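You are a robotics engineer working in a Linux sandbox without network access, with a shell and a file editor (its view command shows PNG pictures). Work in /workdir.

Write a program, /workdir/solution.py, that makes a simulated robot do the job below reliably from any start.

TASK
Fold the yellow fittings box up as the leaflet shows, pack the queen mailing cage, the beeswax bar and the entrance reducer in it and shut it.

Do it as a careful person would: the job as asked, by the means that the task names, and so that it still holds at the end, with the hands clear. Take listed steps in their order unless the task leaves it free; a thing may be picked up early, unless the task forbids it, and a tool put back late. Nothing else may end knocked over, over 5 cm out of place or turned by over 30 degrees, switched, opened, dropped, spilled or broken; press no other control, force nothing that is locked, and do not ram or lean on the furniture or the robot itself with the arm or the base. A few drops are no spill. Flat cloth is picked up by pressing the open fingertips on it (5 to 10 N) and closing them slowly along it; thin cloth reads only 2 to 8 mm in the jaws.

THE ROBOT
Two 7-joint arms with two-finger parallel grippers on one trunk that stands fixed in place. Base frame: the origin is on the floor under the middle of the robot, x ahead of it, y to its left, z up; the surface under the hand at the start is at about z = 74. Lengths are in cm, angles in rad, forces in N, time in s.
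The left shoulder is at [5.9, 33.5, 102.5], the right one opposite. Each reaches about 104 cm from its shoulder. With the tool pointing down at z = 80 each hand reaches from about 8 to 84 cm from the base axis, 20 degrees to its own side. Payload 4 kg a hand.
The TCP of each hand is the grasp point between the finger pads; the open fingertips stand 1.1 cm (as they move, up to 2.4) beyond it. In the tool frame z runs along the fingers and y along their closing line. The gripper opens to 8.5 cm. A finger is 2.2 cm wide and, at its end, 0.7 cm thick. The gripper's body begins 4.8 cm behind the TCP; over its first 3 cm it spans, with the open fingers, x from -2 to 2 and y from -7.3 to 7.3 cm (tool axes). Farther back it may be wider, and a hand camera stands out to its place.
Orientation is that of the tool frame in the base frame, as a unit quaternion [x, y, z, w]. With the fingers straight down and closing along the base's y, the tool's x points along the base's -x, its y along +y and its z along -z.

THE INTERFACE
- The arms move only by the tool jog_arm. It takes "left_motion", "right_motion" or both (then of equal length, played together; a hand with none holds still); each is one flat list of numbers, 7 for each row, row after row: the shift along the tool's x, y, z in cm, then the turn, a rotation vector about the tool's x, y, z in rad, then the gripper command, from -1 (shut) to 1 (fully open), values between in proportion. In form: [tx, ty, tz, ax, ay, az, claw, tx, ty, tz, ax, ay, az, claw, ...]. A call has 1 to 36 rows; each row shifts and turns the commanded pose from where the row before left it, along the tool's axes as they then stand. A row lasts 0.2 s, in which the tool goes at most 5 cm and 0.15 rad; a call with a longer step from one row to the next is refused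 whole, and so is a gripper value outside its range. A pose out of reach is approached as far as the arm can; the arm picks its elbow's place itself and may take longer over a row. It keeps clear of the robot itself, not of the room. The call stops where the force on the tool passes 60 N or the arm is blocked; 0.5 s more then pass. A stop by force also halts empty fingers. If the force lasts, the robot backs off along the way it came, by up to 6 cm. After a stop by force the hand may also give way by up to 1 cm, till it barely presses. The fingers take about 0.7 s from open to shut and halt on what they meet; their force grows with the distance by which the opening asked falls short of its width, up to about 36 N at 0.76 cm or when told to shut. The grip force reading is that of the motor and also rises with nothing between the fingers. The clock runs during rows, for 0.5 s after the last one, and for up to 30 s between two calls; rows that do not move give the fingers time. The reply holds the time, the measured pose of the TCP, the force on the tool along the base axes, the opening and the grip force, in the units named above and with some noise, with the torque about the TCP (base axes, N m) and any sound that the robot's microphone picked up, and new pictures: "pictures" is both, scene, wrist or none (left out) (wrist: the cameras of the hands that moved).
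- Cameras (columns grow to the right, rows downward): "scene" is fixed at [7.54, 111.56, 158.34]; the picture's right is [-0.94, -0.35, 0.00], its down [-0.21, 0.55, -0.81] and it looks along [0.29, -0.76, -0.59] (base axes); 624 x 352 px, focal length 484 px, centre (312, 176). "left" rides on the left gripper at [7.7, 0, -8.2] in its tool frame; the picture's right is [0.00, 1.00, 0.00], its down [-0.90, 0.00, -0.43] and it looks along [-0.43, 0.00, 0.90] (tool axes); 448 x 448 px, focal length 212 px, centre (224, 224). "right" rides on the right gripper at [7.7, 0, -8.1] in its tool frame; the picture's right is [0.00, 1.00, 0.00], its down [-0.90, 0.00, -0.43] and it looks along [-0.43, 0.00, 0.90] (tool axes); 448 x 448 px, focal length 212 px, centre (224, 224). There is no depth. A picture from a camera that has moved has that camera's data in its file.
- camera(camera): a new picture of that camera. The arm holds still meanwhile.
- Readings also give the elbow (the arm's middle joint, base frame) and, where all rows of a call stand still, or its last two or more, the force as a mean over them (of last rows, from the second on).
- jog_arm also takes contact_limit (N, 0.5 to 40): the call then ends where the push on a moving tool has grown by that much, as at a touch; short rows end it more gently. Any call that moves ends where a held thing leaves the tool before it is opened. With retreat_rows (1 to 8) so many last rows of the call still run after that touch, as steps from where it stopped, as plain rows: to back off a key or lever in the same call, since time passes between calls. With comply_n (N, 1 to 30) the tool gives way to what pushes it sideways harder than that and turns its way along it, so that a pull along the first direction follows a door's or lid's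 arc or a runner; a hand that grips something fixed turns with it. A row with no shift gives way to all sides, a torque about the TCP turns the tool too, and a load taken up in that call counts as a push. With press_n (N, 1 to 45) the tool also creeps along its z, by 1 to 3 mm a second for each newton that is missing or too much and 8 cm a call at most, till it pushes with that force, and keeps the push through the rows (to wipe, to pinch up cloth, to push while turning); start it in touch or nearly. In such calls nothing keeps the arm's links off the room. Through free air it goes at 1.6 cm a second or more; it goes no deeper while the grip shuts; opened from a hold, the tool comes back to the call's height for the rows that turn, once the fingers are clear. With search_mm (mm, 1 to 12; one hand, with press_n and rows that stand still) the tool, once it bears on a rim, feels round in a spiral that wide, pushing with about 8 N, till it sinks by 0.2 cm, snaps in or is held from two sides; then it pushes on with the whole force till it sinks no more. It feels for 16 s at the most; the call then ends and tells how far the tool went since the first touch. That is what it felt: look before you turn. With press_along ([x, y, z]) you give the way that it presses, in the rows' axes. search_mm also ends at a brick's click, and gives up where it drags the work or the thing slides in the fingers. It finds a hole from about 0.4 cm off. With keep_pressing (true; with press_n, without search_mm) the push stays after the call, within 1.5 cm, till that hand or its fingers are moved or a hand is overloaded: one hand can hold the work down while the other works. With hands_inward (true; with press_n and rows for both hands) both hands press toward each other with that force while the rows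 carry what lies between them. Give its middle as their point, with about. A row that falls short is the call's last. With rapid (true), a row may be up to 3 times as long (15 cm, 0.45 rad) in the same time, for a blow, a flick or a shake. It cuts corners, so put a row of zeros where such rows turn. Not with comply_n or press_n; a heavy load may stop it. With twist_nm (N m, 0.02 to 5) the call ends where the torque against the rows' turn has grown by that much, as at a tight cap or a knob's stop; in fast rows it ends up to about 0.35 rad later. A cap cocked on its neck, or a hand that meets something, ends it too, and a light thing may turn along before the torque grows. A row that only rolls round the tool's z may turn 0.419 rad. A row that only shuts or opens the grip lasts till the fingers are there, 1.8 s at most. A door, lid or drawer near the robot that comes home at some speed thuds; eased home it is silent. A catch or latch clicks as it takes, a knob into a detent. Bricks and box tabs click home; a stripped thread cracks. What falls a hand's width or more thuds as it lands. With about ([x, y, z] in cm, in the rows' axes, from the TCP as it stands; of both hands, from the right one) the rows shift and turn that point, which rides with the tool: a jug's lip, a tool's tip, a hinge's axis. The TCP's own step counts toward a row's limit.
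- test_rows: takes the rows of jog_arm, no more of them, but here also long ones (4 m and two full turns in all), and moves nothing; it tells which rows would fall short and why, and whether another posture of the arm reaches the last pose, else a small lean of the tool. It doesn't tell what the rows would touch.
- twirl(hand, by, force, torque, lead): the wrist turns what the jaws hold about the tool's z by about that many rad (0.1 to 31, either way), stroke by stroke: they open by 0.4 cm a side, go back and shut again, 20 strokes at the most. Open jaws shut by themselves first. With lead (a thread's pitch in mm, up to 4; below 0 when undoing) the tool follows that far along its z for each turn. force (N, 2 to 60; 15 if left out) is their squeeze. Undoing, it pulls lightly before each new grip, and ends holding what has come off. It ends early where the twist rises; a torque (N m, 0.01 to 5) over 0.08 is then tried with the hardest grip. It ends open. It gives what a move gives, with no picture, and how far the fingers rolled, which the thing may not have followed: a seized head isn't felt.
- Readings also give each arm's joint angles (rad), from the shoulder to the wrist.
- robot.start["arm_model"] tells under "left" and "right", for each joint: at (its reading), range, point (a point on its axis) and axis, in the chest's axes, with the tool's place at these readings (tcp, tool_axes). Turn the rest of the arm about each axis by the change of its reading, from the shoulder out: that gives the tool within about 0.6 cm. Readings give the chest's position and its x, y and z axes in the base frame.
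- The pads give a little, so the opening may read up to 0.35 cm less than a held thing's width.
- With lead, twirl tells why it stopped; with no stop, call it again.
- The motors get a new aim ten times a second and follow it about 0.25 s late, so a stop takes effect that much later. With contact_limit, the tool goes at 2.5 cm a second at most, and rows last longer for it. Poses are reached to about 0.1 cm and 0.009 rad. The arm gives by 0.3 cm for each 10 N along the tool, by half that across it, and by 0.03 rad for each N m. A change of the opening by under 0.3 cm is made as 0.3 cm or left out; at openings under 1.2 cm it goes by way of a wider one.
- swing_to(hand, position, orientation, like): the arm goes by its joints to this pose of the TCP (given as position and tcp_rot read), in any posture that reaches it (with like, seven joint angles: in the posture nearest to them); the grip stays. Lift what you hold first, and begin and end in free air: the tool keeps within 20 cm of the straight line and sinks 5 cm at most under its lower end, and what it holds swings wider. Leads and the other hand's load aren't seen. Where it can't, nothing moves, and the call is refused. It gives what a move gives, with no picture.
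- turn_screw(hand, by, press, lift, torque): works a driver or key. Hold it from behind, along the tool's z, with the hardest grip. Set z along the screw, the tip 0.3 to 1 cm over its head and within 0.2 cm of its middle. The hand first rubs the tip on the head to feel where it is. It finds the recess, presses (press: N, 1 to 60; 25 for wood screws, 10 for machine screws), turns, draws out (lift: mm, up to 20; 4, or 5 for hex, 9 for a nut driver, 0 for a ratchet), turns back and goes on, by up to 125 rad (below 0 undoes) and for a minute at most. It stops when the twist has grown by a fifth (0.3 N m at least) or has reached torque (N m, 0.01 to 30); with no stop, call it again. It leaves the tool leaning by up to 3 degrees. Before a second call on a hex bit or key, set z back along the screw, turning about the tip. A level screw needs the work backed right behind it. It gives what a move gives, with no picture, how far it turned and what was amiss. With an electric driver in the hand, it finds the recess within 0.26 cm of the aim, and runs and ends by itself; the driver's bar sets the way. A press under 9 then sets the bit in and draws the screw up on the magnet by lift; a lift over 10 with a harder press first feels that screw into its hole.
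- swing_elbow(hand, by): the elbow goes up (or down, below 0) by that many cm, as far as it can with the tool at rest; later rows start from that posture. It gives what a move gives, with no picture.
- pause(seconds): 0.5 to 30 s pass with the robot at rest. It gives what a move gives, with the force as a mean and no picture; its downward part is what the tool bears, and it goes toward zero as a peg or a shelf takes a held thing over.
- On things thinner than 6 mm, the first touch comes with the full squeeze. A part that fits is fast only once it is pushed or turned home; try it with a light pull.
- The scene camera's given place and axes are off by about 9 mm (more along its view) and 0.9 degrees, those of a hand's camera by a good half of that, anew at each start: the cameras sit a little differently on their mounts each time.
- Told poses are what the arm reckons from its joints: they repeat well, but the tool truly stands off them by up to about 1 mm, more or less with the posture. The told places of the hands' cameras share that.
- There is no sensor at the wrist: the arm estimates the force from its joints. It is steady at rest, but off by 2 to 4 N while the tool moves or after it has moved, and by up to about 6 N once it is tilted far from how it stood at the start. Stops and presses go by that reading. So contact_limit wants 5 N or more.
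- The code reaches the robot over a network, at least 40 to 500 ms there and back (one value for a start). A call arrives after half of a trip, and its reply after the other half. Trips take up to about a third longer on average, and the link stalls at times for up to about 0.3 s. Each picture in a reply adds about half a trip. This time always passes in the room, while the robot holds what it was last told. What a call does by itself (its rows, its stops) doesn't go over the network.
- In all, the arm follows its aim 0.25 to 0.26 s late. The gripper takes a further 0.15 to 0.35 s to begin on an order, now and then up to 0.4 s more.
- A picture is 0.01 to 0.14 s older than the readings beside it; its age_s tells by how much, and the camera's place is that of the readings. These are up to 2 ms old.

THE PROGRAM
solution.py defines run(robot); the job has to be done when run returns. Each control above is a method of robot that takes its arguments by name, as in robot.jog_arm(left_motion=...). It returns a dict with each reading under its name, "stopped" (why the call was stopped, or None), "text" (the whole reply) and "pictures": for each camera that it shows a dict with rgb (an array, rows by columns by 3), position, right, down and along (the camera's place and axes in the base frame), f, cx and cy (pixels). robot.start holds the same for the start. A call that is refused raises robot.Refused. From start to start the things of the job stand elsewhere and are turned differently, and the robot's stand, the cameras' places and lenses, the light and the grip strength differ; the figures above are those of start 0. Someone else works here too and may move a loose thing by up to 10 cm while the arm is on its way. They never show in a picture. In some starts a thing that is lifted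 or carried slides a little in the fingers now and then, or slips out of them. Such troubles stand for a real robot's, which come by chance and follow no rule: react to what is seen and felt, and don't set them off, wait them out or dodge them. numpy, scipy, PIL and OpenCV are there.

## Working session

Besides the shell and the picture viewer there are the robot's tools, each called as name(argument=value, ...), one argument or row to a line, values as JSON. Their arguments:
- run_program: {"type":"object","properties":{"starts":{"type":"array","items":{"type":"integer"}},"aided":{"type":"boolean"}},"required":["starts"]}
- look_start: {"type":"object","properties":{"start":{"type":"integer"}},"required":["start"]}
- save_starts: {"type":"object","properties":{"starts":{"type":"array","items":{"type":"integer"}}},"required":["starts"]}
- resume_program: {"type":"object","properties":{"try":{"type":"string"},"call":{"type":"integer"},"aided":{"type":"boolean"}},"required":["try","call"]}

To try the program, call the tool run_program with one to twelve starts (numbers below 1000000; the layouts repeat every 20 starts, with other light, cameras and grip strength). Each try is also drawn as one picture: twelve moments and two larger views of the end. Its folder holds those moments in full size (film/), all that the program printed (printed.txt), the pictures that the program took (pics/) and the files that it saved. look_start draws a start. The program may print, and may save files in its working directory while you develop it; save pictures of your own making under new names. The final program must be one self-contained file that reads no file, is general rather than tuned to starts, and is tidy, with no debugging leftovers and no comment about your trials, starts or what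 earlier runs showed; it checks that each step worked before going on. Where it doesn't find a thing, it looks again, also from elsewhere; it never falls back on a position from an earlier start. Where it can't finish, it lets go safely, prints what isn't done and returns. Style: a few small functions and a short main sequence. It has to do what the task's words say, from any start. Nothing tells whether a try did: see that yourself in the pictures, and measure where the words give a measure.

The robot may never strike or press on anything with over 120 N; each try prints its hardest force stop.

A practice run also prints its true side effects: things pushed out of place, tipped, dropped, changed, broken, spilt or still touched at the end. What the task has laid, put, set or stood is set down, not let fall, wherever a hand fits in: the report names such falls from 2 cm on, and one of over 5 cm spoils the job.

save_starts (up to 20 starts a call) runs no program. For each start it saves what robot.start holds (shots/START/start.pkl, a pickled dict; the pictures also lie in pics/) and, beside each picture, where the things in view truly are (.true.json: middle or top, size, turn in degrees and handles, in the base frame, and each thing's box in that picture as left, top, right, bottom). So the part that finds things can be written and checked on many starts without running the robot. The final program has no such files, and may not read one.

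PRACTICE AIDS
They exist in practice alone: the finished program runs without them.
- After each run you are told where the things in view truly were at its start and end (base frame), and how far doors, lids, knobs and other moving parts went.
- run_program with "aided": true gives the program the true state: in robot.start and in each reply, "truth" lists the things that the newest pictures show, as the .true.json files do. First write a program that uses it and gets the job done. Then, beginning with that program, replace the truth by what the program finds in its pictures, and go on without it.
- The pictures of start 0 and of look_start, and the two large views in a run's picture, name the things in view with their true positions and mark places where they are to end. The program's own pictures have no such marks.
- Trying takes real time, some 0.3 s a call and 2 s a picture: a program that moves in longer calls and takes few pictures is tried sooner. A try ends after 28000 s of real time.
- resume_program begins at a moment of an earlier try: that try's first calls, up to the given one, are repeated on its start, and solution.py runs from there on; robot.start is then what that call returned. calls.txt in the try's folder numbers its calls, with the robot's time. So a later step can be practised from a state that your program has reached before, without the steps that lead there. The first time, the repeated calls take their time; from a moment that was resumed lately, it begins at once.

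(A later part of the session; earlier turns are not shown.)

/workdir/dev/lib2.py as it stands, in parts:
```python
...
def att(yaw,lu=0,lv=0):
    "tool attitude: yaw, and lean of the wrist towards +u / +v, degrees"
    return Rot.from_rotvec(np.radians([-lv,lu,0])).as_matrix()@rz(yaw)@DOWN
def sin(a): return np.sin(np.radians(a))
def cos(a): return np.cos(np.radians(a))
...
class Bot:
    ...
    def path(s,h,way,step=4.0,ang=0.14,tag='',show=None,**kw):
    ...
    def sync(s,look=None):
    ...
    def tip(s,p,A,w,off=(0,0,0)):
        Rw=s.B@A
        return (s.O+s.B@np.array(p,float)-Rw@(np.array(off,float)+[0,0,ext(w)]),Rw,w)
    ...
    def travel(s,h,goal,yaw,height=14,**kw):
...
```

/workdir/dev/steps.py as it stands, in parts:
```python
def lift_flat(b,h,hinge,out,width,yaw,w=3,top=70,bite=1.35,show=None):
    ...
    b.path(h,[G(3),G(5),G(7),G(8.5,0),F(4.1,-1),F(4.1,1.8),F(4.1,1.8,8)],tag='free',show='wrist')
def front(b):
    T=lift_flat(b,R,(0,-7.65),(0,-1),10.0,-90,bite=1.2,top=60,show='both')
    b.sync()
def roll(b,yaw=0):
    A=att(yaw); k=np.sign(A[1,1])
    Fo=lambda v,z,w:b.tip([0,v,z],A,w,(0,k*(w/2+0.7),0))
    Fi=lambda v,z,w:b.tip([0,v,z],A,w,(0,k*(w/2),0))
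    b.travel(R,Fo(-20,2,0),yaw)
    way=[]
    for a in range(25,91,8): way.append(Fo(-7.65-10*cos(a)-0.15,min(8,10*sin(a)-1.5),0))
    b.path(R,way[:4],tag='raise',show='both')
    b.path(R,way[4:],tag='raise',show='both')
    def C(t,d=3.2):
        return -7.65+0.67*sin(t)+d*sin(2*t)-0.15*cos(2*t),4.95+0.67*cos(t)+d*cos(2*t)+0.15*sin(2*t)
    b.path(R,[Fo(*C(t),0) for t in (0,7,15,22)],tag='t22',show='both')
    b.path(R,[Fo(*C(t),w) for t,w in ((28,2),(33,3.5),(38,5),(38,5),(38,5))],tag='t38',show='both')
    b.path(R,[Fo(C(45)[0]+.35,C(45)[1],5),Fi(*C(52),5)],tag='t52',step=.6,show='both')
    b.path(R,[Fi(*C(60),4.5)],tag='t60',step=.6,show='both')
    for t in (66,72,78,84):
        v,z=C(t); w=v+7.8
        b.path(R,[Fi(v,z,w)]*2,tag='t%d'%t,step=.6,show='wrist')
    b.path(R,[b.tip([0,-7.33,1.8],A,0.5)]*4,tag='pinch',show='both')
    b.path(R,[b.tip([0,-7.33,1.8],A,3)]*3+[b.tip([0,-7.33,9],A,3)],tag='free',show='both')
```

View /workdir/pics/leaflet.png

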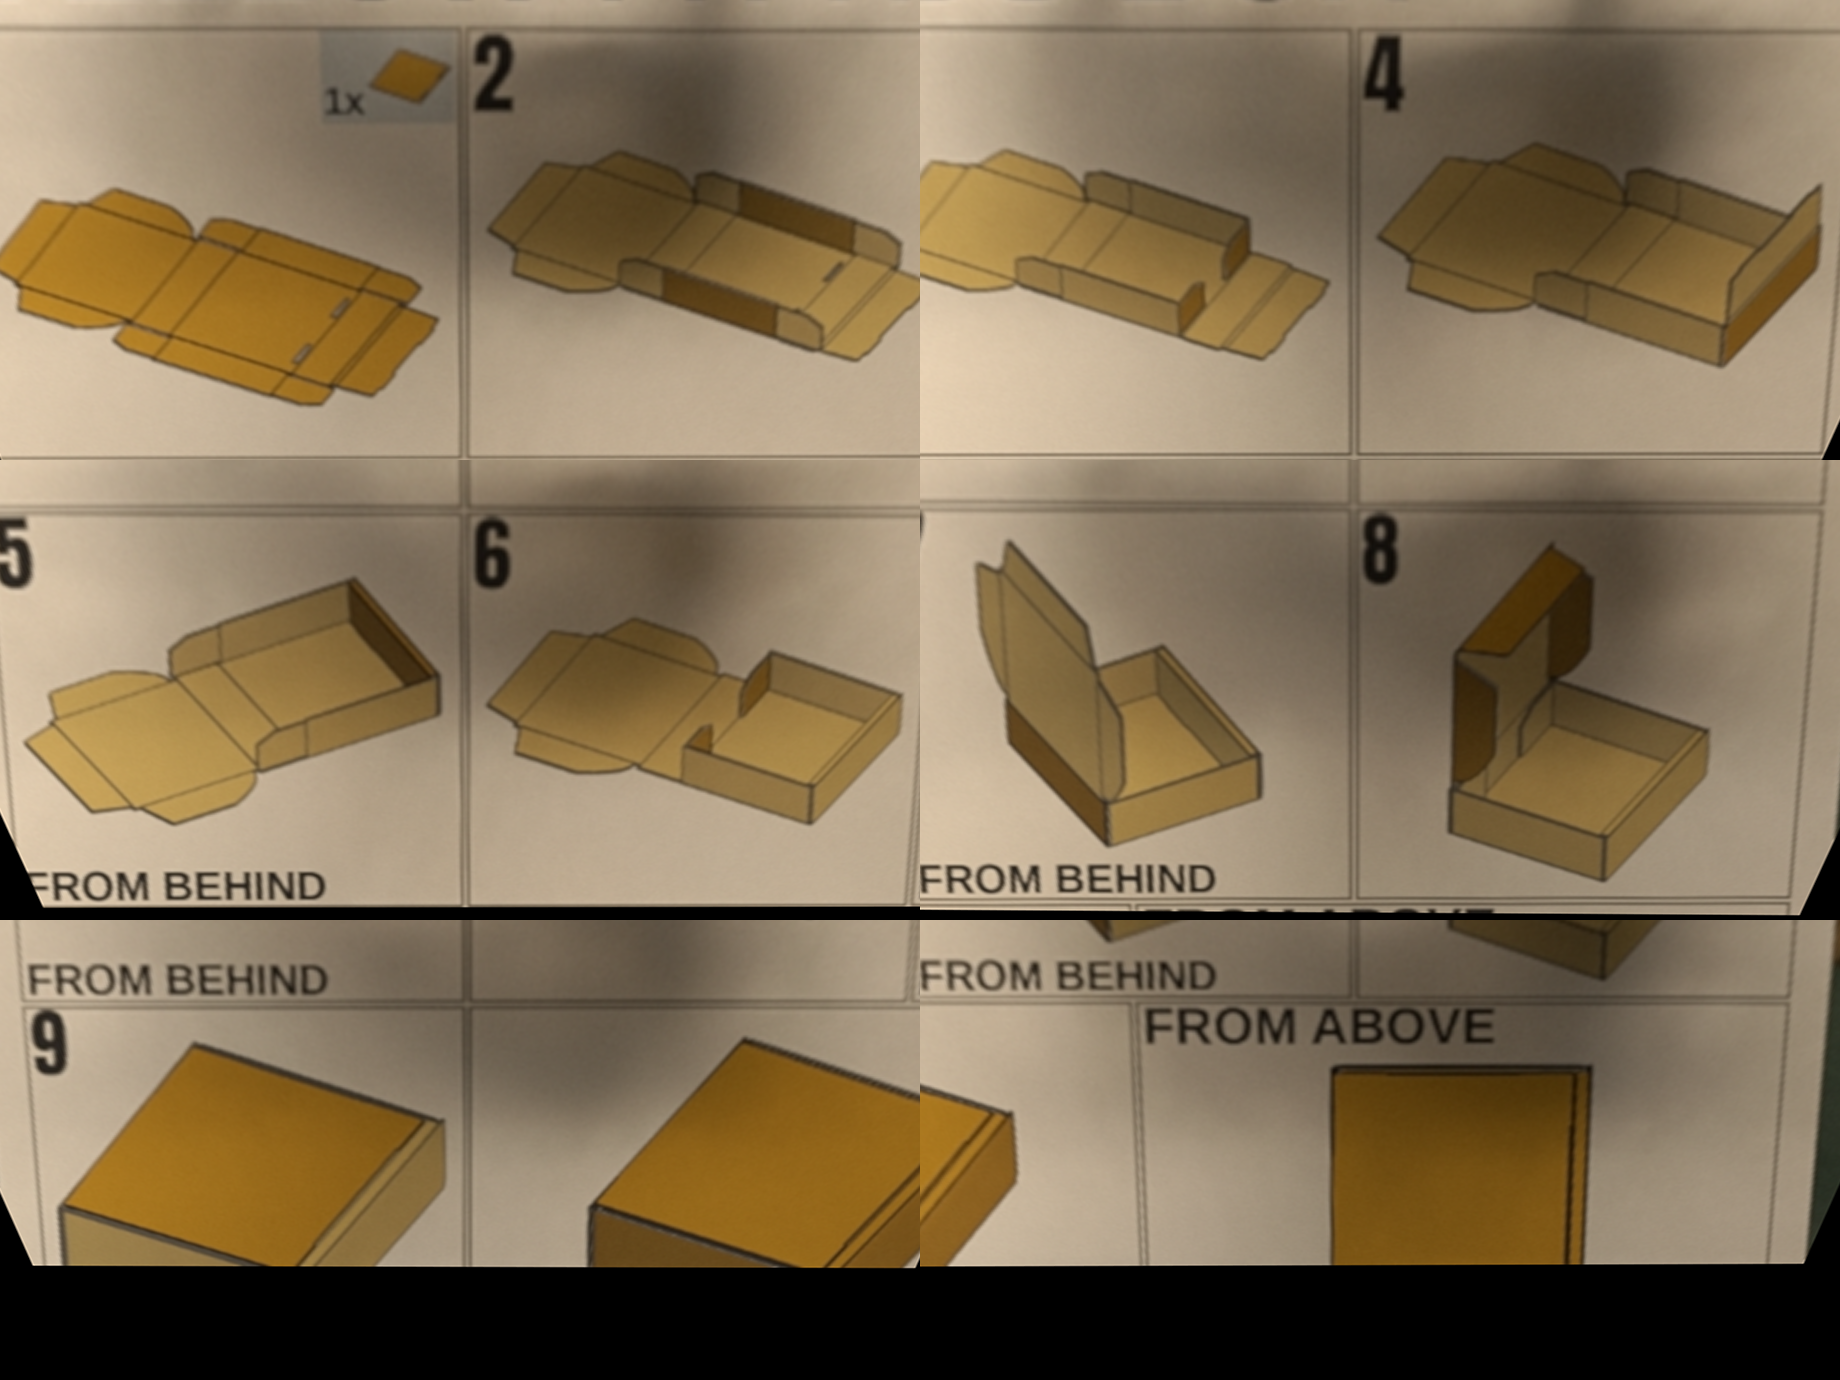

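View /workdir/runs/014_start4/film.png

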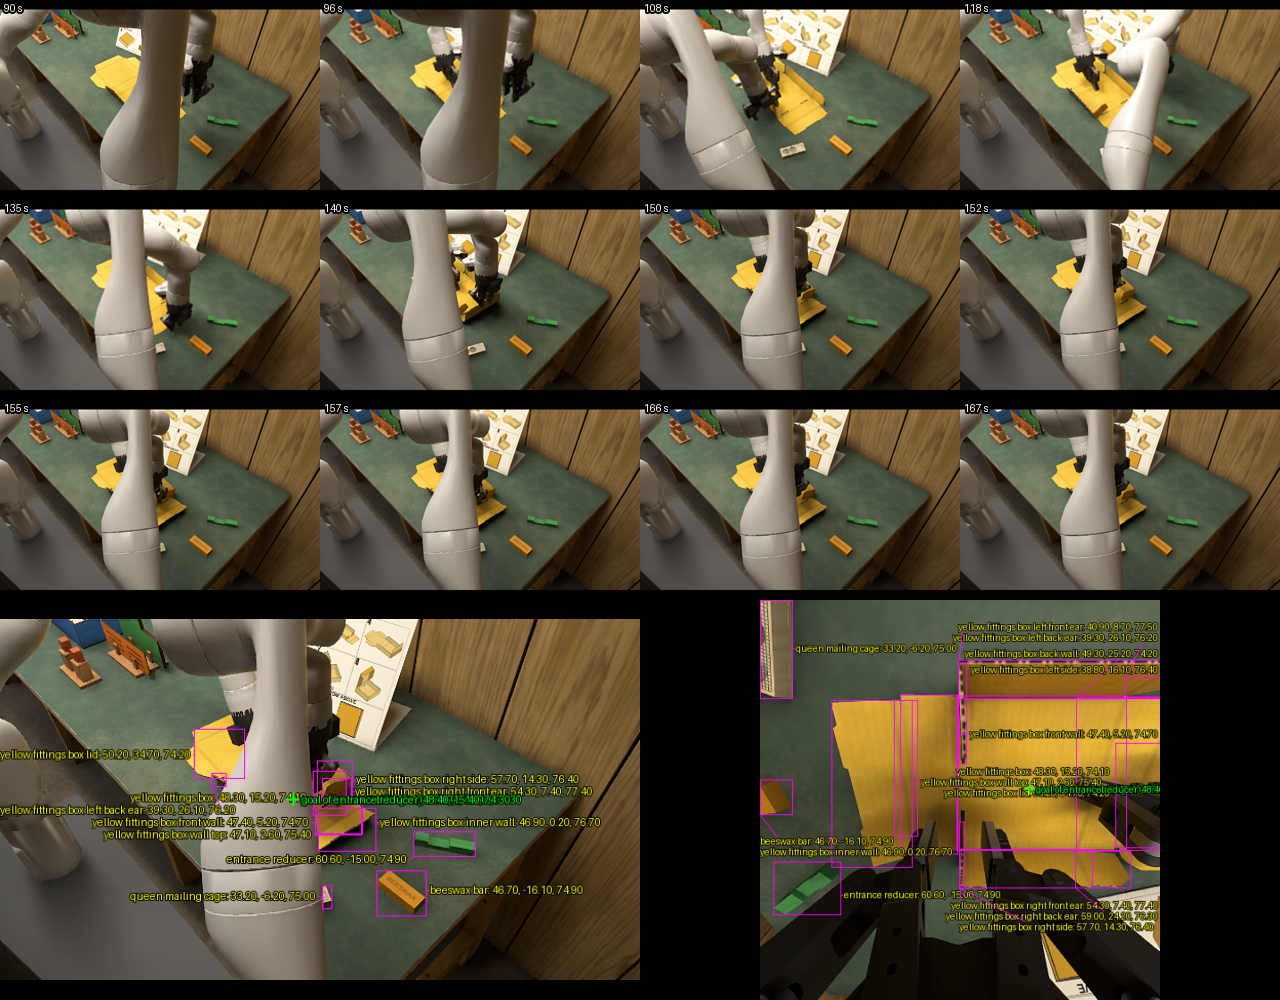

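View /workdir/pics/hand.png

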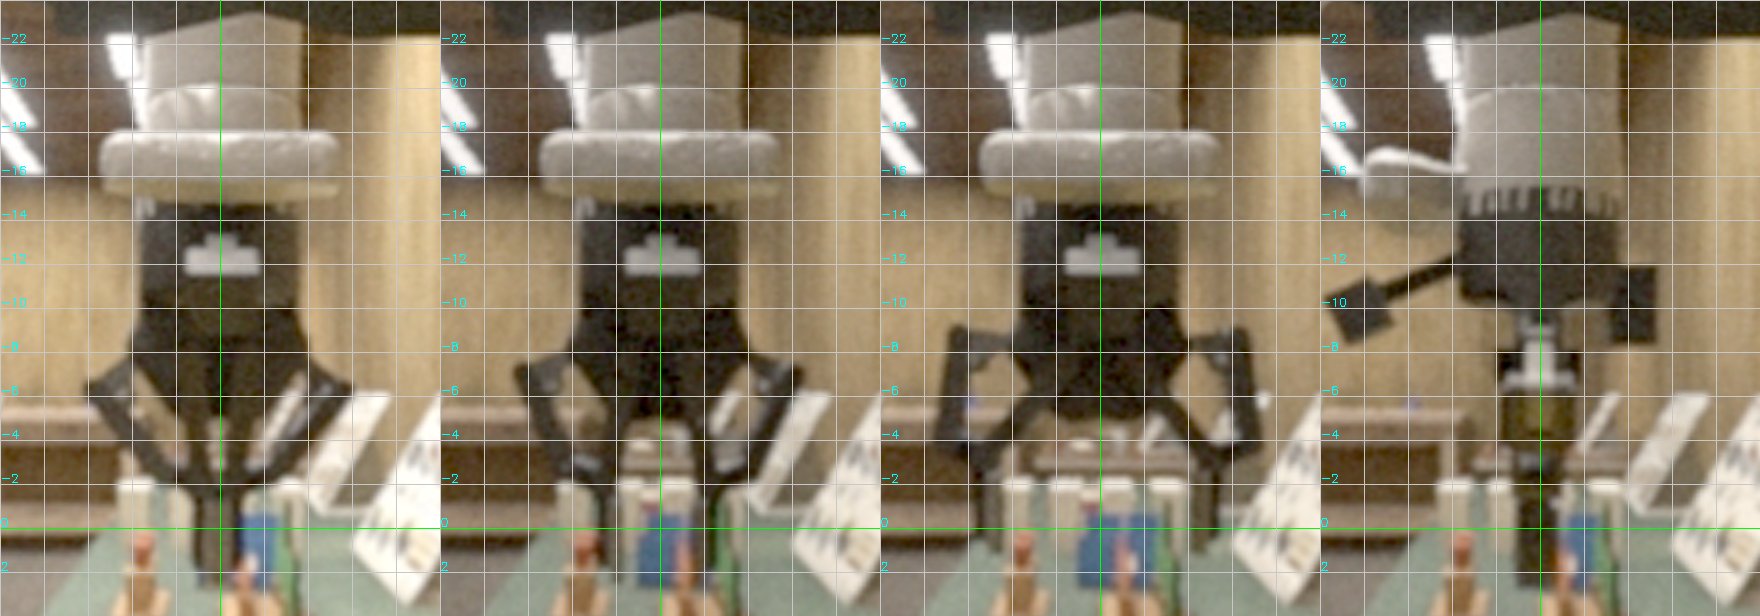

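```bash
cd /workdir; python3 - <<'E'
s=open('dev/steps.py').read()
i=s.index('def front(b):')
s=s[:i]+'''def front(b):
    T=lift_flat(b,R,(0,-7.65),(0,-1),10.0,-90,bite=1.2,top=60)
    b.sync()
    P=lambda v,z,lean:b.tip([0,v,z],att(-90,0,-lean),3,(1.1,0,0))
    b.path(R,[P(-21,8,20),P(-19,2.0,45)])
    b.path(R,[P(-11.2,2.0,45)],step=1,tag='ramp',show='wrist')
    b.path(R,[P(-7.65-3.8*cos(a)-.15*sin(a),.15+3.8*sin(a)-.15*cos(a),max(0,45-(a-30)*.75)) for a in range(35,101,5)],tag='raise',show='both')
    b.path(R,[P(-16,4,0)],step=1.5,tag='back',show='both')
def roll(b,yaw=0):
    A=att(yaw); k=np.sign(A[1,1])
    Fo=lambda v,z,w:b.tip([0,v,z],A,w,(0,k*(w/2+0.7),0))
    Fi=lambda v,z,w:b.tip([0,v,z],A,w,(0,k*(w/2),0))
    b.travel(R,Fo(-17,5.5,8.5),yaw)
    b.path(R,[Fo(-12,5.8,8.5),Fo(-9,7.5,8.5),Fo(-7.8,8,8.5)],step=1,tag='raise',show='wrist')
    def C(t,d=3.2):
        return -7.65+0.67*sin(t)+d*sin(2*t)-0.15*cos(2*t),4.95+0.67*cos(t)+d*cos(2*t)+0.15*sin(2*t)
    b.path(R,[Fo(*C(t),8.5) for t in (7,15,22)],tag='t22',show='wrist')
    b.path(R,[Fo(*C(t),w) for t,w in ((28,8.5),(33,8.5),(38,8.5))],tag='t38',show='both')
    b.path(R,[Fo(C(45)[0]+.35,C(45)[1],8.5),Fi(*C(52),8.5)],tag='t52',step=.6,show='both')
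    b.path(R,[Fi(*C(52),w) for w in (8,7.5,7,6.5,6,5.5,5,4.5,4.2,4.2)],tag='close',show='both')
    b.path(R,[Fi(*C(60),3.9)],tag='t60',step=.6,show='both')
    for t in (66,72,78,84):
        v,z=C(t); w=v+7.8
        b.path(R,[Fi(v,z,w)]*2,tag='t%d'%t,step=.6,show='wrist')
    b.path(R,[b.tip([0,-7.33,1.8],A,0.5)]*4,tag='pinch',show='both')
    b.path(R,[b.tip([0,-7.33,1.8],A,3)]*3+[b.tip([0,-7.33,9],A,3)],tag='free',show='both')
'''
open('dev/steps.py','w').write(s)
E
dev/mk <<'E'
def run(robot):
    b=Bot(robot); b.sync(R)
    front(b); roll(b)
E
```

```text
(no output)
```

resume_program(
  try="013_start4",
  call=51,
  aided=true,
)

```text
start 4: the program ran to its end; ended at 183 s after 24 calls; force stops 0; side effects: kit box is still touched; picture: runs/015_start4/film.png
truly, at the start (base frame, cm): yellow fittings box middle [47.4, 15.6, 74.1], turned -6.0 degrees; queen mailing cage middle [33.2, -6.2, 75.0], turned -26.0 degrees; yellow fittings box inside top [47.5, 15.8, 74.3], turned -6.0 degrees; beeswax bar middle [46.7, -16.1, 74.9], turned -89.0 degrees; entrance reducer middle [60.6, -15.0, 74.9], turned -58.0 degrees; yellow fittings box back wall middle [48.4, 25.6, 74.1], turned to -0.0 degrees (shut 90.0, open 0.0); yellow fittings box right back ear middle [59.4, 24.5, 74.1], turned to 0.0 degrees (shut 90.0, open 0.0); yellow fittings box lid middle [49.4, 35.1, 74.1], turned to 0.0 degrees (shut 90.0, open 0.0); yellow fittings box right lid wing middle [59.4, 34.5, 74.1], turned to 0.0 degrees (shut 90.0, open 0.0); fittings box leaflet middle [75.2, 34.6, 87.3], turned -77.0 degrees; yellow fittings box right side middle [58.5, 14.5, 74.1], turned to 0.0 degrees (shut 90.0, open 0.0); yellow fittings box left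 back ear middle [37.4, 26.7, 74.1], turned to 0.0 degrees (shut 90.0, open 0.0); yellow fittings box left lid wing middle [39.4, 36.4, 74.1], turned to 0.0 degrees (shut 90.0, open 0.0); yellow fittings box lid flap middle [50.3, 44.2, 74.1], turned to 0.0 degrees (shut 90.0, open 0.0); yellow fittings box inner wall middle [45.9, 0.2, 74.1], turned to 0.0 degrees (shut 90.0, open 0.0); yellow fittings box left side middle [36.4, 16.7, 74.1], turned to 0.0 degrees (shut 90.0, open 0.0)
truly, at the end (base frame, cm): yellow fittings box middle [48.6, 15.7, 74.1], turned -5.0 degrees; queen mailing cage middle [33.2, -6.2, 75.0], turned -26.0 degrees; yellow fittings box inside top [48.6, 15.9, 74.3], turned -5.0 degrees; beeswax bar middle [46.7, -16.1, 74.9], turned -89.0 degrees; entrance reducer middle [60.6, -15.0, 74.9], turned -58.0 degrees; yellow fittings box back wall middle [49.6, 25.7, 74.2], turned to 0.5 degrees (shut 90.0, open 0.0); yellow fittings box inner wall middle [47.7, 6.1, 81.0], turned to 3.6 degrees (shut 90.0, open 0.0); yellow fittings box wall top middle [47.7, 5.4, 78.4], turned to 46.8 degrees (shut 90.0, open 0.0); yellow fittings box front wall middle [47.8, 6.7, 76.1], turned to 54.7 degrees (shut 90.0, open 0.0); yellow fittings box left back ear middle [39.9, 26.5, 76.3], turned to -11.1 degrees (shut 90.0, open 0.0); yellow fittings box left front ear middle [41.6, 9.2, 77.2], turned to 93.0 degrees (shut 90.0, open 0.0); yellow fittings box right back ear middle [59.1, 24.8, 76.4], turned to -7.4 degrees (shut 90.0, open 0.0); yellow fittings box right front ear middle [54.3, 7.9, 77.2], turned to 92.0 degrees (shut 90.0, open 0.0); yellow fittings box left side middle [39.5, 16.6, 76.5], turned to 76.5 degrees (shut 90.0, open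 0.0); yellow fittings box right side middle [57.8, 14.9, 76.5], turned to 76.1 degrees (shut 90.0, open 0.0); yellow fittings box lid middle [50.5, 35.3, 74.2], turned to -0.5 degrees (shut 90.0, open 0.0)
truly, parts that move: yellow fittings box back wall turns from 90 (shut) to 0 (open) degrees: -0 at the start, -0 to 0.5 on the way, 0.5 at the end; yellow fittings box right back ear turns from 90 (shut) to 0 (open) degrees: 0 at the start, -7.5 to 0 on the way, -7.4 at the end; yellow fittings box lid turns from 90 (shut) to 0 (open) degrees: 0 at the start, -0.5 to 0 on the way, -0.5 at the end; yellow fittings box right lid wing turns from 90 (shut) to 0 (open) degrees: 0 at the start, 0 to 0 on the way, 0 at the end; yellow fittings box right side turns from 90 (shut) to 0 (open) degrees: 0 at the start, 0 to 79.9 on the way, 76.1 at the end; yellow fittings box left back ear turns from 90 (shut) to 0 (open) degrees: 0 at the start, -11.2 to 0 on the way, -11.1 at the end; yellow fittings box left lid wing turns from 90 (shut) to 0 (open) degrees: 0 at the start, 0 to 0 on the way, 0 at the end; yellow fittings box lid flap turns from 90 (shut) to 0 (open) degrees: 0 at the start, 0 to 0 on the way, 0 at the end
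```

```bash
cd /workdir; dev/l
```

```text
  sync [48.31 15.2  74.  ] -5.4 6
2 table r tip [ -0.07 -19.73   0.02] err [0. 0. 0.] 0.005 F [ 1.8 -0.9 -0.5] w 3.0 touch
3 bite r tip [  0.15 -18.82   0.02] err [ 0.16 -1.22  0.  ] 0.025 F [ -2.6 -19.8   7.4] w 3.04 
4 lift r tip [  0.11 -13.51   7.92] err [ 0.11 -0.18 -0.01] 0.008 F [-0.8 -4.4  0.1] w 2.96 
        box [-0.   0.   0.1] -5.0 0 nS=68 fS=71 nFE=93 fFE=92 nBE=-11 fBE=-7 FW=11 WT=14 IW=2
  sync [48.3  15.23 74.  ] -5.5 6
7 ramp r tip [  0.33 -13.62   1.11] err [ 0.33 -1.62 -0.09] 0.015 F [  0.  -27.3   8. ] w 3.04 
        box [0.2 0.7 0.1] -5.0 0 nS=68 fS=71 nFE=93 fFE=92 nBE=-11 fBE=-7 FW=10 WT=31 IW=5
8 raise r tip [ 0.03 -8.28  3.97] err [ 0.04 -0.03  0.05] 0.006 F [ 2.  -5.1  2.3] w 3.0 
        box [0.2 0.9 0.1] -5.0 0 nS=68 fS=71 nFE=93 fFE=92 nBE=-11 fBE=-7 FW=87 WT=17 IW=4
9 back r tip [  0.   -17.1    4.01] err [ 0.   -0.    0.01] 0.002 F [ 0.  -0.4  0.3] w 3.0 
        box [0.2 0.8 0.1] -5.0 0 nS=68 fS=71 nFE=93 fFE=92 nBE=-11 fBE=-7 FW=41 WT=17 IW=4
11 raise r tip [ -0.01 -12.79   7.96] err [-0.01 -0.03 -0.03] 0.005 F [ 0.8 -1.7 -1. ] w 8.47 
        box [0.2 0.6 0.1] -5.0 0 nS=68 fS=71 nFE=93 fFE=92 nBE=-11 fBE=-7 FW=79 WT=20 IW=5
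12 t22 r tip [ -0.06 -10.21   7.99] err [-0.06  0.03  0.01] 0.004 F [ 0.7 -2.4  2.8] w 8.51 
        box [0.2 0.6 0.1] -5.0 0 nS=68 fS=71 nFE=98 fFE=97 nBE=-11 fBE=-7 FW=90 WT=27 IW=8
13 t38 r tip [ 0.1  -9.11  6.74] err [0.1  0.   0.33] 0.007 F [ 0.6 -2.2  4.4] w 8.64 
        box [0.2 0.6 0.1] -5.0 0 nS=70 fS=71 nFE=110 fFE=111 nBE=-11 fBE=-7 FW=96 WT=33 IW=10
14 t52 r tip [ 0.1  -7.88  5.55] err [0.09 0.33 0.81] 0.019 F [ 0.3 -2.8 11.7] w 8.57 
        box [0.2 0.6 0.1] -5.0 0 nS=72 fS=72 nFE=125 fFE=125 nBE=-11 fBE=-7 FW=98 WT=48 IW=14
15 close r tip [ 0.08 -6.24  5.02] err [ 0.08 -0.16  0.19] 0.002 F [ 1.1 -3.4  3.4] w 4.64 
        box [0.2 0.6 0.1] -5.0 0 nS=71 fS=71 nFE=116 fFE=116 nBE=-11 fBE=-7 FW=97 WT=43 IW=9
16 t60 r tip [ 0.14 -6.14  4.28] err [0.13 0.02 0.38] 0.009 F [ 0.1 -1.8  4.3] w 4.52 
        box [0.2 0.6 0.1] -5.0 0 nS=71 fS=71 nFE=116 fFE=116 nBE=-11 fBE=-7 FW=97 WT=43 IW=10
17 t66 r tip [ 0.14 -5.94  3.82] err [0.13 0.22 0.56] 0.008 F [ 0.6 -0.8  7.1] w 4.05 
        box [0.2 0.6 0.1] -5.0 0 nS=72 fS=72 nFE=114 fFE=114 nBE=-11 fBE=-7 FW=92 WT=52 IW=13
18 t72 r tip [ 0.15 -6.1   3.55] err [0.14 0.28 0.81] 0.015 F [ 1.  -0.3  9.9] w 3.88 
        box [0.2 0.6 0.1] -5.0 0 nS=74 fS=74 nFE=111 fFE=111 nBE=-11 fBE=-7 FW=87 WT=60 IW=13
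19 t78 r tip [ 0.12 -6.27  3.17] err [0.1  0.38 0.8 ] 0.017 F [ 0.6  0.6 11.5] w 4.08 
        box [0.2 0.6 0.1] -5.0 0 nS=75 fS=76 nFE=111 fFE=111 nBE=-11 fBE=-7 FW=84 WT=66 IW=14
20 t84 r tip [ 0.15 -6.49  2.96] err [0.13 0.46 0.87] 0.018 F [ 0.6  1.  12. ] w 4.2 
        box [0.2 0.6 0.1] -5.0 0 nS=77 fS=77 nFE=111 fFE=110 nBE=-11 fBE=-7 FW=82 WT=71 IW=14
21 pinch r tip [ 0.14 -7.09  2.68] err [0.13 0.21 0.72] 0.015 F [ 1.2 -0.8 10.1] w 4.24 
        box [0.2 0.6 0.1] -5.0 0 nS=80 fS=80 nFE=108 fFE=107 nBE=-11 fBE=-7 FW=74 WT=80 IW=14
23 free r tip [ 0.01 -7.33  9.05] err [ 0.02 -0.    0.06] 0.005 F [-0.1 -1.4 -1. ] w 2.96 
        box [0.3 0.5 0.1] -5.0 0 nS=76 fS=76 nFE=93 fFE=92 nBE=-11 fBE=-7 FW=55 WT=47 IW=4
```

```bash
cd /workdir; cat > dev/mont.py <<'E'
import sys,cv2,glob,numpy as np,os
run=sorted(glob.glob('/workdir/runs/*'),key=os.path.getmtime)[-1] if sys.argv[1]=='-' else glob.glob('/workdir/runs/%s*'%sys.argv[1])[0]
kind=sys.argv[2]; fs=sorted(glob.glob(run+'/pics/*_%s.png'%kind))
if len(sys.argv)>3: fs=eval('fs[%s]'%sys.argv[3]) if ':' in sys.argv[3] else [fs[int(i)] for i in sys.argv[3].split(',')]
ims=[]
for f in fs:
    im=cv2.imread(f)
    if kind=='scene':
        x0,y0,w,h=eval(sys.argv[4]) if len(sys.argv)>4 else (170,80,240,200)
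        im=cv2.resize(im[y0:y0+h,x0:x0+w],(448,int(448*h/w)),interpolation=cv2.INTER_CUBIC)
    cv2.putText(im,os.path.basename(f)[:3],(5,20),0,0.7,(255,255,255),2); ims.append(im)
n=min(4,len(ims)) if len(ims)!=6 else 3
while len(ims)%n: ims.append(ims[0]*0)
cv2.imwrite('/workdir/pics/m.png',np.vstack([np.hstack(ims[i:i+n]) for i in range(0,len(ims),n)]))
print(len(fs))
E
python3 dev/mont.py - right 4:12
```

```text
8
```

View /workdir/pics/m.png

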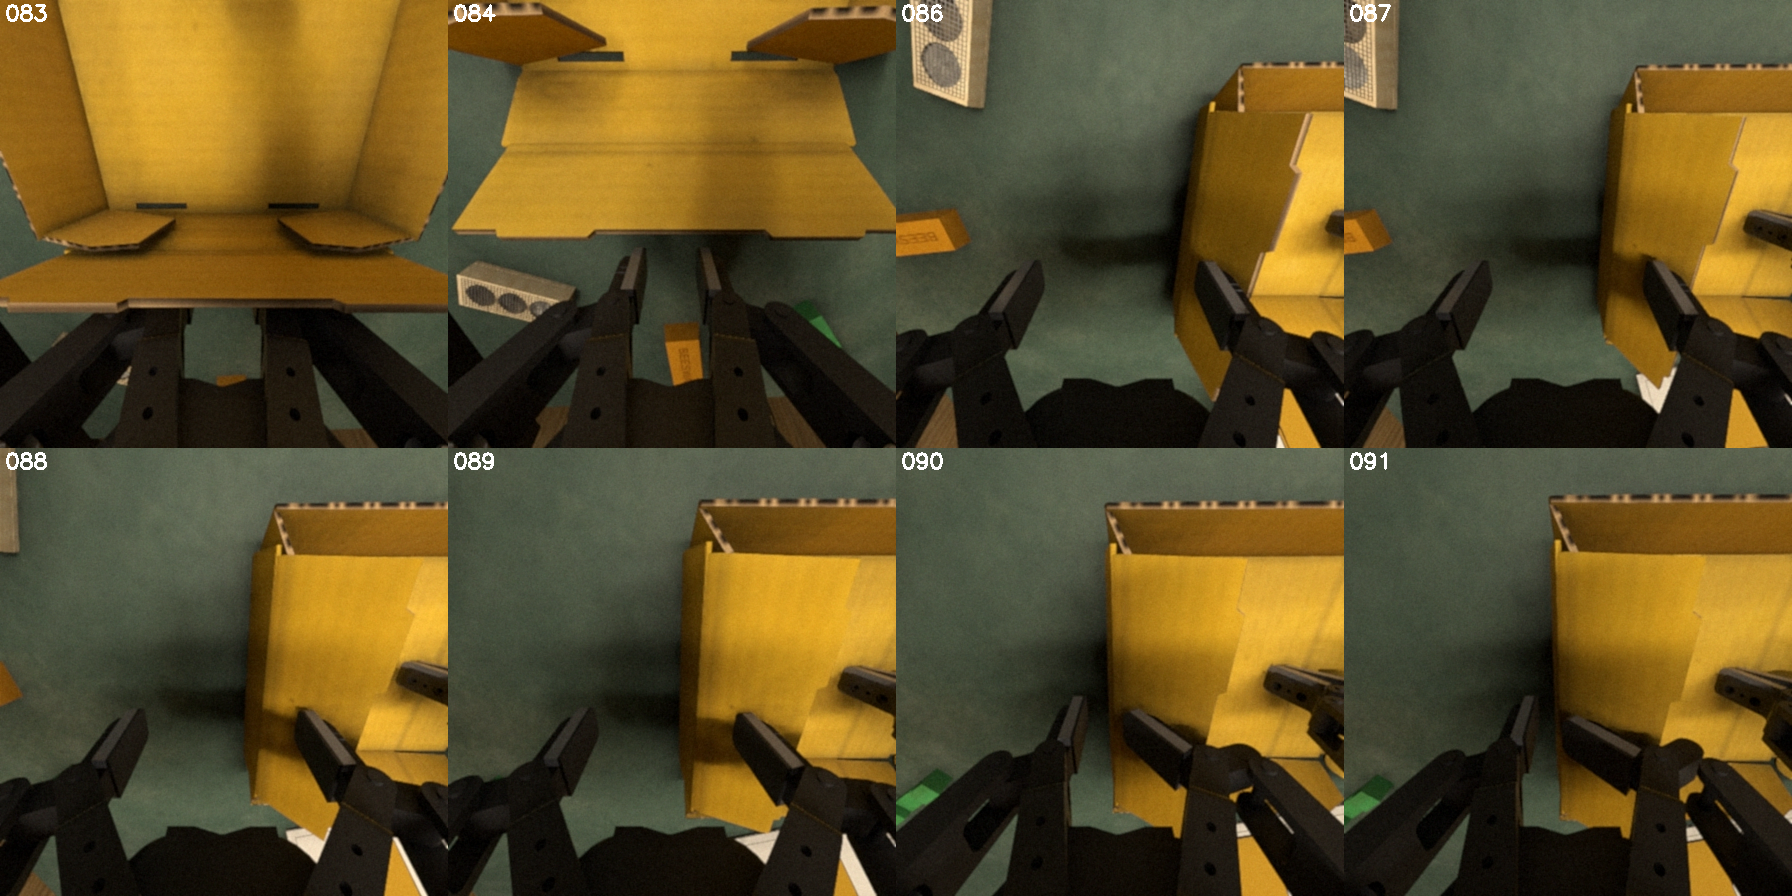

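```bash
cd /workdir; python3 - <<'E'
s=open('dev/steps.py').read()
i=s.index('def front(b):')
s=s[:i]+'''def front(b):
    T=lift_flat(b,R,(0,-7.65),(0,-1),10.0,-90,bite=0.9,top=60)
    b.sync()
def chain(fw,wt,iw,d):
    a,c,e=fw,fw+wt,fw+wt+iw
    return np.array([-7.65-4.81*cos(a)-.67*cos(c)-d*cos(e)-.15*sin(e),.15+4.81*sin(a)+.67*sin(c)+d*sin(e)-.15*cos(e)])
def roll(b,yaw=0):
    k=np.sign(att(yaw)[1,1])
    def F(p,lean,w,face=0): return b.tip([0,*p],att(yaw,0,-lean),w,(0,k*(w/2+face),0))
    b.travel(R,F((-20,1.5),45,0,.7),yaw)
    b.path(R,[F((-15.3,1.5),45,0,.7)],step=1,tag='under',show='wrist')
    way=[]
    for f in np.linspace(0,1,10):
        p=chain(11+79*f,14+12*f,2+6*f,2.8); way.append(F(p,45,np.interp(p[1],[5.5,8],[0,4]),.7))
    b.path(R,way,step=1,tag='raise',show='both')
    for wt,iw,w in ((35,12,5.3),(48,17,5.3),(60,25,5.3)):
        b.path(R,[F(chain(90,wt,iw,3.2),45,w,np.interp(wt,[35,60],[.5,0]))],step=.5,tag='t%d'%(wt+iw),show='wrist')
    for wt,iw in ((70,30),(80,38),(88,47),(90,60),(90,72),(90,82),(90,90)):
        p=chain(90,wt,iw,3.2); d=p-[-7.8,1.8]; lean=max(0,np.degrees(np.arctan2(d[1],d[0])))
        b.path(R,[F(p,lean,np.hypot(*d))],step=.3,ang=.05,tag='t%d'%(wt+iw),show='wrist')
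    A=att(yaw)
    b.path(R,[b.tip([0,-7.33,1.8],A,0.3)]*4,tag='pinch',show='both')
    b.path(R,[b.tip([0,-7.33,1.8],A,3)]*3+[b.tip([0,-7.33,9],A,3)],tag='free',show='both')
'''
open('dev/steps.py','w').write(s)
E
dev/mk <<'E'
def run(robot):
    b=Bot(robot); b.sync(R)
    front(b); roll(b)
E
```

```text
(no output)
```

resume_program(
  try="013_start4",
  call=51,
  aided=true,
)

```text
start 4: the program ran to its end; ended at 173 s after 22 calls; force stops 0; side effects: kit box is still touched; picture: runs/016_start4/film.png
truly, at the start (base frame, cm): yellow fittings box middle [47.4, 15.6, 74.1], turned -6.0 degrees; queen mailing cage middle [33.2, -6.2, 75.0], turned -26.0 degrees; yellow fittings box inside top [47.5, 15.8, 74.3], turned -6.0 degrees; beeswax bar middle [46.7, -16.1, 74.9], turned -89.0 degrees; entrance reducer middle [60.6, -15.0, 74.9], turned -58.0 degrees; yellow fittings box back wall middle [48.4, 25.6, 74.1], turned to -0.0 degrees (shut 90.0, open 0.0); yellow fittings box right back ear middle [59.4, 24.5, 74.1], turned to 0.0 degrees (shut 90.0, open 0.0); yellow fittings box lid middle [49.4, 35.1, 74.1], turned to 0.0 degrees (shut 90.0, open 0.0); yellow fittings box right lid wing middle [59.4, 34.5, 74.1], turned to 0.0 degrees (shut 90.0, open 0.0); fittings box leaflet middle [75.2, 34.6, 87.3], turned -77.0 degrees; yellow fittings box right side middle [58.5, 14.5, 74.1], turned to 0.0 degrees (shut 90.0, open 0.0); yellow fittings box left back ear middle [37.4, 26.7, 74.1], turned to 0.0 degrees (shut 90.0, open 0.0); yellow fittings box left lid wing middle [39.4, 36.4, 74.1], turned to 0.0 degrees (shut 90.0, open 0.0); yellow fittings box lid flap middle [50.3, 44.2, 74.1], turned to 0.0 degrees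 (shut 90.0, open 0.0); yellow fittings box inner wall middle [45.9, 0.2, 74.1], turned to 0.0 degrees (shut 90.0, open 0.0); yellow fittings box left side middle [36.4, 16.7, 74.1], turned to 0.0 degrees (shut 90.0, open 0.0)
truly, at the end (base frame, cm): yellow fittings box middle [48.4, 15.1, 74.1], turned -5.0 degrees; queen mailing cage middle [33.2, -6.2, 75.0], turned -26.0 degrees; yellow fittings box inside top [48.4, 15.2, 74.3], turned -5.0 degrees; beeswax bar middle [46.7, -16.1, 74.9], turned -89.0 degrees; entrance reducer middle [60.6, -15.0, 74.9], turned -58.0 degrees; yellow fittings box back wall middle [49.3, 25.1, 74.1], turned to 0.0 degrees (shut 90.0, open 0.0); yellow fittings box inner wall middle [47.7, 7.6, 80.0], turned to 1.4 degrees (shut 90.0, open 0.0); yellow fittings box wall top middle [47.5, 5.4, 78.5], turned to 85.4 degrees (shut 90.0, open 0.0); yellow fittings box front wall middle [47.6, 6.2, 76.2], turned to 60.2 degrees (shut 90.0, open 0.0); yellow fittings box left back ear middle [39.5, 25.9, 76.2], turned to -7.4 degrees (shut 90.0, open 0.0); yellow fittings box right back ear middle [59.1, 24.1, 76.3], turned to -6.4 degrees (shut 90.0, open 0.0); yellow fittings box right front ear middle [54.6, 7.6, 77.5], turned to 99.5 degrees (shut 90.0, open 0.0); yellow fittings box left front ear middle [40.9, 8.9, 77.5], turned to 99.6 degrees (shut 90.0, open 0.0); yellow fittings box left side middle [38.9, 16.0, 76.4], turned to 68.1 degrees (shut 90.0, open 0.0); yellow fittings box right side middle [57.9, 14.2, 76.4], turned to 67.7 degrees (shut 90.0, open 0.0); yellow fittings box lid middle [50.2, 34.6, 74.2], turned to 0.0 degrees (shut 90.0, open 0.0)
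truly, parts that move: yellow fittings box back wall turns from 90 (shut) to 0 (open) degrees: -0 at the start, -0 to 0.4 on the way, 0 at the end; yellow fittings box right back ear turns from 90 (shut) to 0 (open) degrees: 0 at the start, -7.5 to 0 on the way, -6.4 at the end; yellow fittings box lid turns from 90 (shut) to 0 (open) degrees: 0 at the start, -0.4 to 0 on the way, 0 at the end; yellow fittings box right lid wing turns from 90 (shut) to 0 (open) degrees: 0 at the start, 0 to 0 on the way, 0 at the end; yellow fittings box right side turns from 90 (shut) to 0 (open) degrees: 0 at the start, 0 to 70.9 on the way, 67.7 at the end; yellow fittings box left back ear turns from 90 (shut) to 0 (open) degrees: 0 at the start, -11.2 to 0 on the way, -7.4 at the end; yellow fittings box left lid wing turns from 90 (shut) to 0 (open) degrees: 0 at the start, 0 to 0 on the way, 0 at the end; yellow fittings box lid flap turns from 90 (shut) to 0 (open) degrees: 0 at the start, 0 to 0 on the way, 0 at the end
```

```bash
cd /workdir; dev/l
```

```text
  sync [48.31 15.2  74.  ] -5.4 6
2 table r tip [ -0.02 -19.74   0.01] err [0. 0. 0.] 0.002 F [ 1.8 -1.1 -0.2] w 3.0 touch
3 bite r tip [  0.08 -18.83   0.02] err [ 0.08 -0.93  0.01] 0.019 F [ -0.5 -16.3   6.6] w 3.0 
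4 lift r tip [  0.07 -13.63   8.17] err [ 0.07 -0.15 -0.02] 0.005 F [ 1.6 -5.5  1.7] w 3.0 
        box [-0.   0.   0.1] -6.0 0 nS=68 fS=71 nFE=93 fFE=92 nBE=-11 fBE=-7 FW=12 WT=10
  sync [48.31 15.2  74.  ] -5.4 6
   STOP stopped in row 14 (right hand): the arm was blocked (upper arm on something outside); the commanded pose is now the measured one
  TRAVEL off right [-0.    0.35 11.28] 0.09433663077576426 [-0.476, 0.81, -0.956, 2.019, -0.173, 0.316, 2.918]
8 under r tip [ -0.   -16.1    1.02] err [ 0.01 -0.3   0.01] 0.008 F [ 1.5 -1.2  0. ] w 0.0 
        box [-0.   0.   0.1] -6.0 0 nS=68 fS=71 nFE=93 fFE=92 nBE=-11 fBE=-7 FW=16 WT=11
9 raise r tip [ 0.08 -8.1   6.15] err [ 0.08 -0.3   0.08] 0.010 F [ 0.7 -1.2  0.2] w 3.88 
        box [0.1 0.  0.2] -5.0 0 nS=76 fS=71 nFE=94 fFE=96 nBE=-11 fBE=-7 FW=91 WT=20 IW=5
10 t47 r tip [ 0.09 -7.6   5.6 ] err [ 0.1  -0.34  0.03] 0.009 F [ 0.5 -3.2  1.1] w 5.32 
        box [0.1 0.  0.2] -5.0 0 nS=75 fS=71 nFE=116 fFE=107 nBE=-11 fBE=-7 FW=96 WT=23 IW=6
11 t65 r tip [ 0.1  -6.72  5.03] err [ 0.11 -0.36  0.17] 0.009 F [ 1.8 -3.6  4. ] w 5.32 
        box [0.1 0.  0.1] -5.0 0 nS=70 fS=70 nFE=132 fFE=132 nBE=-11 fBE=-7 FW=101 WT=28 IW=9
12 t85 r tip [ 0.1  -6.01  4.23] err [ 0.1  -0.24  0.36] 0.009 F [ 0.4 -3.4  5.6] w 5.36 
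        box [0.1 0.  0.1] -5.0 0 nS=68 fS=68 nFE=148 fFE=147 nBE=-11 fBE=-7 FW=105 WT=38 IW=11
13 t100 r tip [ 0.1  -5.9   3.97] err [ 0.09 -0.07  0.63] 0.014 F [-0.7 -2.7 10. ] w 5.17 
        box [0.1 0.  0.1] -5.0 0 nS=68 fS=68 nFE=145 fFE=145 nBE=-11 fBE=-7 FW=105 WT=50 IW=11
14 t118 r tip [ 0.12 -5.76  4.33] err [0.1  0.15 1.48] 0.036 F [-2.3 -3.1 21.5] w 4.52 
        box [0.1 0.  0.1] -5.0 0 nS=69 fS=69 nFE=148 fFE=148 nBE=-11 fBE=-7 FW=106 WT=52 IW=11
15 t135 r tip [ 0.15 -6.22  2.59] err [ 0.14 -0.04  0.27] 0.013 F [0.7 0.3 4. ] w 3.4 
        box [0.1 0.  0.1] -5.0 0 nS=68 fS=68 nFE=170 fFE=170 nBE=-11 fBE=-7 FW=102 WT=113 IW=9
16 t150 r tip [ 0.15 -6.48  2.41] err [0.15 0.03 0.37] 0.010 F [0.9 2.4 6.3] w 2.68 
        box [0.1 0.  0.1] -5.0 0 nS=68 fS=68 nFE=170 fFE=170 nBE=-11 fBE=-7 FW=99 WT=128 IW=8
17 t162 r tip [ 0.14 -6.81  2.31] err [ 0.14 -0.01  0.43] 0.013 F [1.6 1.6 4.2] w 2.03 
        box [0.1 0.  0.1] -5.0 0 nS=68 fS=68 nFE=167 fFE=167 nBE=-11 fBE=-7 FW=89 WT=139 IW=7
18 t172 r tip [ 0.11 -7.03  2.29] err [0.1  0.01 0.48] 0.022 F [ 0.4 -1.9  4.8] w 1.99 
        box [0.1 0.  0.1] -5.0 0 nS=68 fS=68 nFE=166 fFE=166 nBE=-11 fBE=-7 FW=86 WT=145 IW=4
19 t180 r tip [ 0.1  -7.03  2.29] err [0.1  0.21 0.52] 0.028 F [-0.2  1.9  4.7] w 1.99 
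        box [0.1 0.  0.1] -5.0 0 nS=68 fS=68 nFE=166 fFE=166 nBE=-11 fBE=-7 FW=86 WT=145 IW=4
20 pinch r tip [ 0.1  -7.05  2.29] err [0.1  0.21 0.49] 0.028 F [-0.2  1.8  4.8] w 1.99 
        box [0.1 0.  0.1] -5.0 0 nS=68 fS=68 nFE=166 fFE=166 nBE=-11 fBE=-7 FW=86 WT=145 IW=4
21 free r tip [ 0.12 -7.65  8.99] err [ 0.13 -0.33 -0.01] 0.011 F [ 1.  -1.9 -1.2] w 3.0 
        box [ 0.1 -0.1  0.1] -5.0 0 nS=68 fS=68 nFE=101 fFE=101 nBE=-7 fBE=-6 FW=60 WT=86 IW=1
```

```bash
cd /workdir; grep -h -A1 "over" runs/012_start4/log.txt | cut -c1-170; echo; grep -l "S=1[56]" runs/*/log.txt runs/*/printed.txt; grep -h -B1 -A3 "S=1[56]" runs/*/log.txt runs/*/printed.txt | cut -c1-170 | head -40; cat runs/013_start4/log.txt | cut -c1-150
```

```text
10 over r tip [-6.94  0.11  2.25] err [-0.51  0.12  1.03] 0.009 F [-12.1  -7.   16.8] w 3.25 
        box [-0.  -0.   0.1] -6.0 0 nS=145 nFE=-20 nBE=-20
--
29 over l tip [7.18 0.02 2.3 ] err [0.72 0.01 1.1 ] 0.024 F [ 3.5  1.8 17.8] w 3.08 
        box [-0.   0.   0.1] -5.0 0 nS=76 fS=143 nFE=-11 fFE=-16 nBE=-11 fBE=-16

  sync [47.96 15.78 74.  ] -5.6 6
3 hold l tip [0.16 5.4  0.01] err [ 0.26  0.45 -0.75] 0.006 F [-8.1  8.4 31. ] w 1.37 
6 ear45 r tip [-10.56 -10.6    1.94] err [ 0.02 -0.07  0.1 ] 0.003 F [-1.2 -1.8 -0.7] w 8.51 
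        box [ 0.3 -0.5  0.1] -5.0 0 nS=87 fS=76 nFE=61 nBE=-11 fBE=-8
7 ear135 r tip [-10.59  -4.13   1.88] err [-0.02 -0.    0.04] 0.002 F [1.3 0.  1.2] w 8.51 
        box [ 0.3 -0.5  0.1] -5.0 0 nS=74 fS=76 nFE=153 nBE=-11 fBE=-8
8 pinch r tip [-8.81 -4.1   2.21] err [0.03 0.02 0.06] 0.005 F [ 0.9 -1.9 -0.6] w 1.23 
        box [ 0.3 -0.5  0.1] -5.0 0 nS=72 fS=76 nFE=172 nBE=-11 fBE=-8
9 free r tip [-10.53  -9.09   7.95] err [-0.    0.03  0.02] 0.003 F [ 0.4 -0.5  0.4] w 8.47 
        box [ 0.3 -0.5  0.1] -5.0 0 nS=68 fS=76 nFE=93 nBE=-11 fBE=-8
  sync [48.22 15.3  74.  ] -5.4 6
12 ear45 r tip [ 10.59 -10.53   1.83] err [ 0.02 -0.01  0.01] 0.002 F [ 2.6 -3.4 -0.5] w 8.44 
        box [-0.  -0.   0.1] -6.0 0 nS=68 fS=85 nFE=93 fFE=58 nBE=-11 fBE=-8
13 ear135 r tip [10.51 -4.08  1.78] err [-0.06  0.04 -0.05] 0.001 F [ 2.2 -2.   1.3] w 8.47 
        box [-0.  -0.   0.1] -6.0 0 nS=68 fS=75 nFE=93 fFE=148 nBE=-11 fBE=-8
14 pinch r tip [ 8.85 -4.04  2.18] err [0.   0.07 0.03] 0.002 F [ 1.8 -1.4 -0.5] w 1.04 
        box [0.1 0.  0.1] -6.0 0 nS=68 fS=77 nFE=93 fFE=171 nBE=-11 fBE=-8
15 free r tip [10.59 -9.08  7.92] err [ 0.05  0.04 -0.02] 0.003 F [ 1.8 -1.1  0.1] w 8.51 
        box [ 0.1 -0.1  0.1] -5.0 0 nS=68 fS=71 nFE=93 fFE=92 nBE=-11 fBE=-8
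        box [ 0.1 -0.1  0.1] -5.0 0 nS=68 fS=71 nFE=93 fFE=92 nBE=-11 fBE=-8
```

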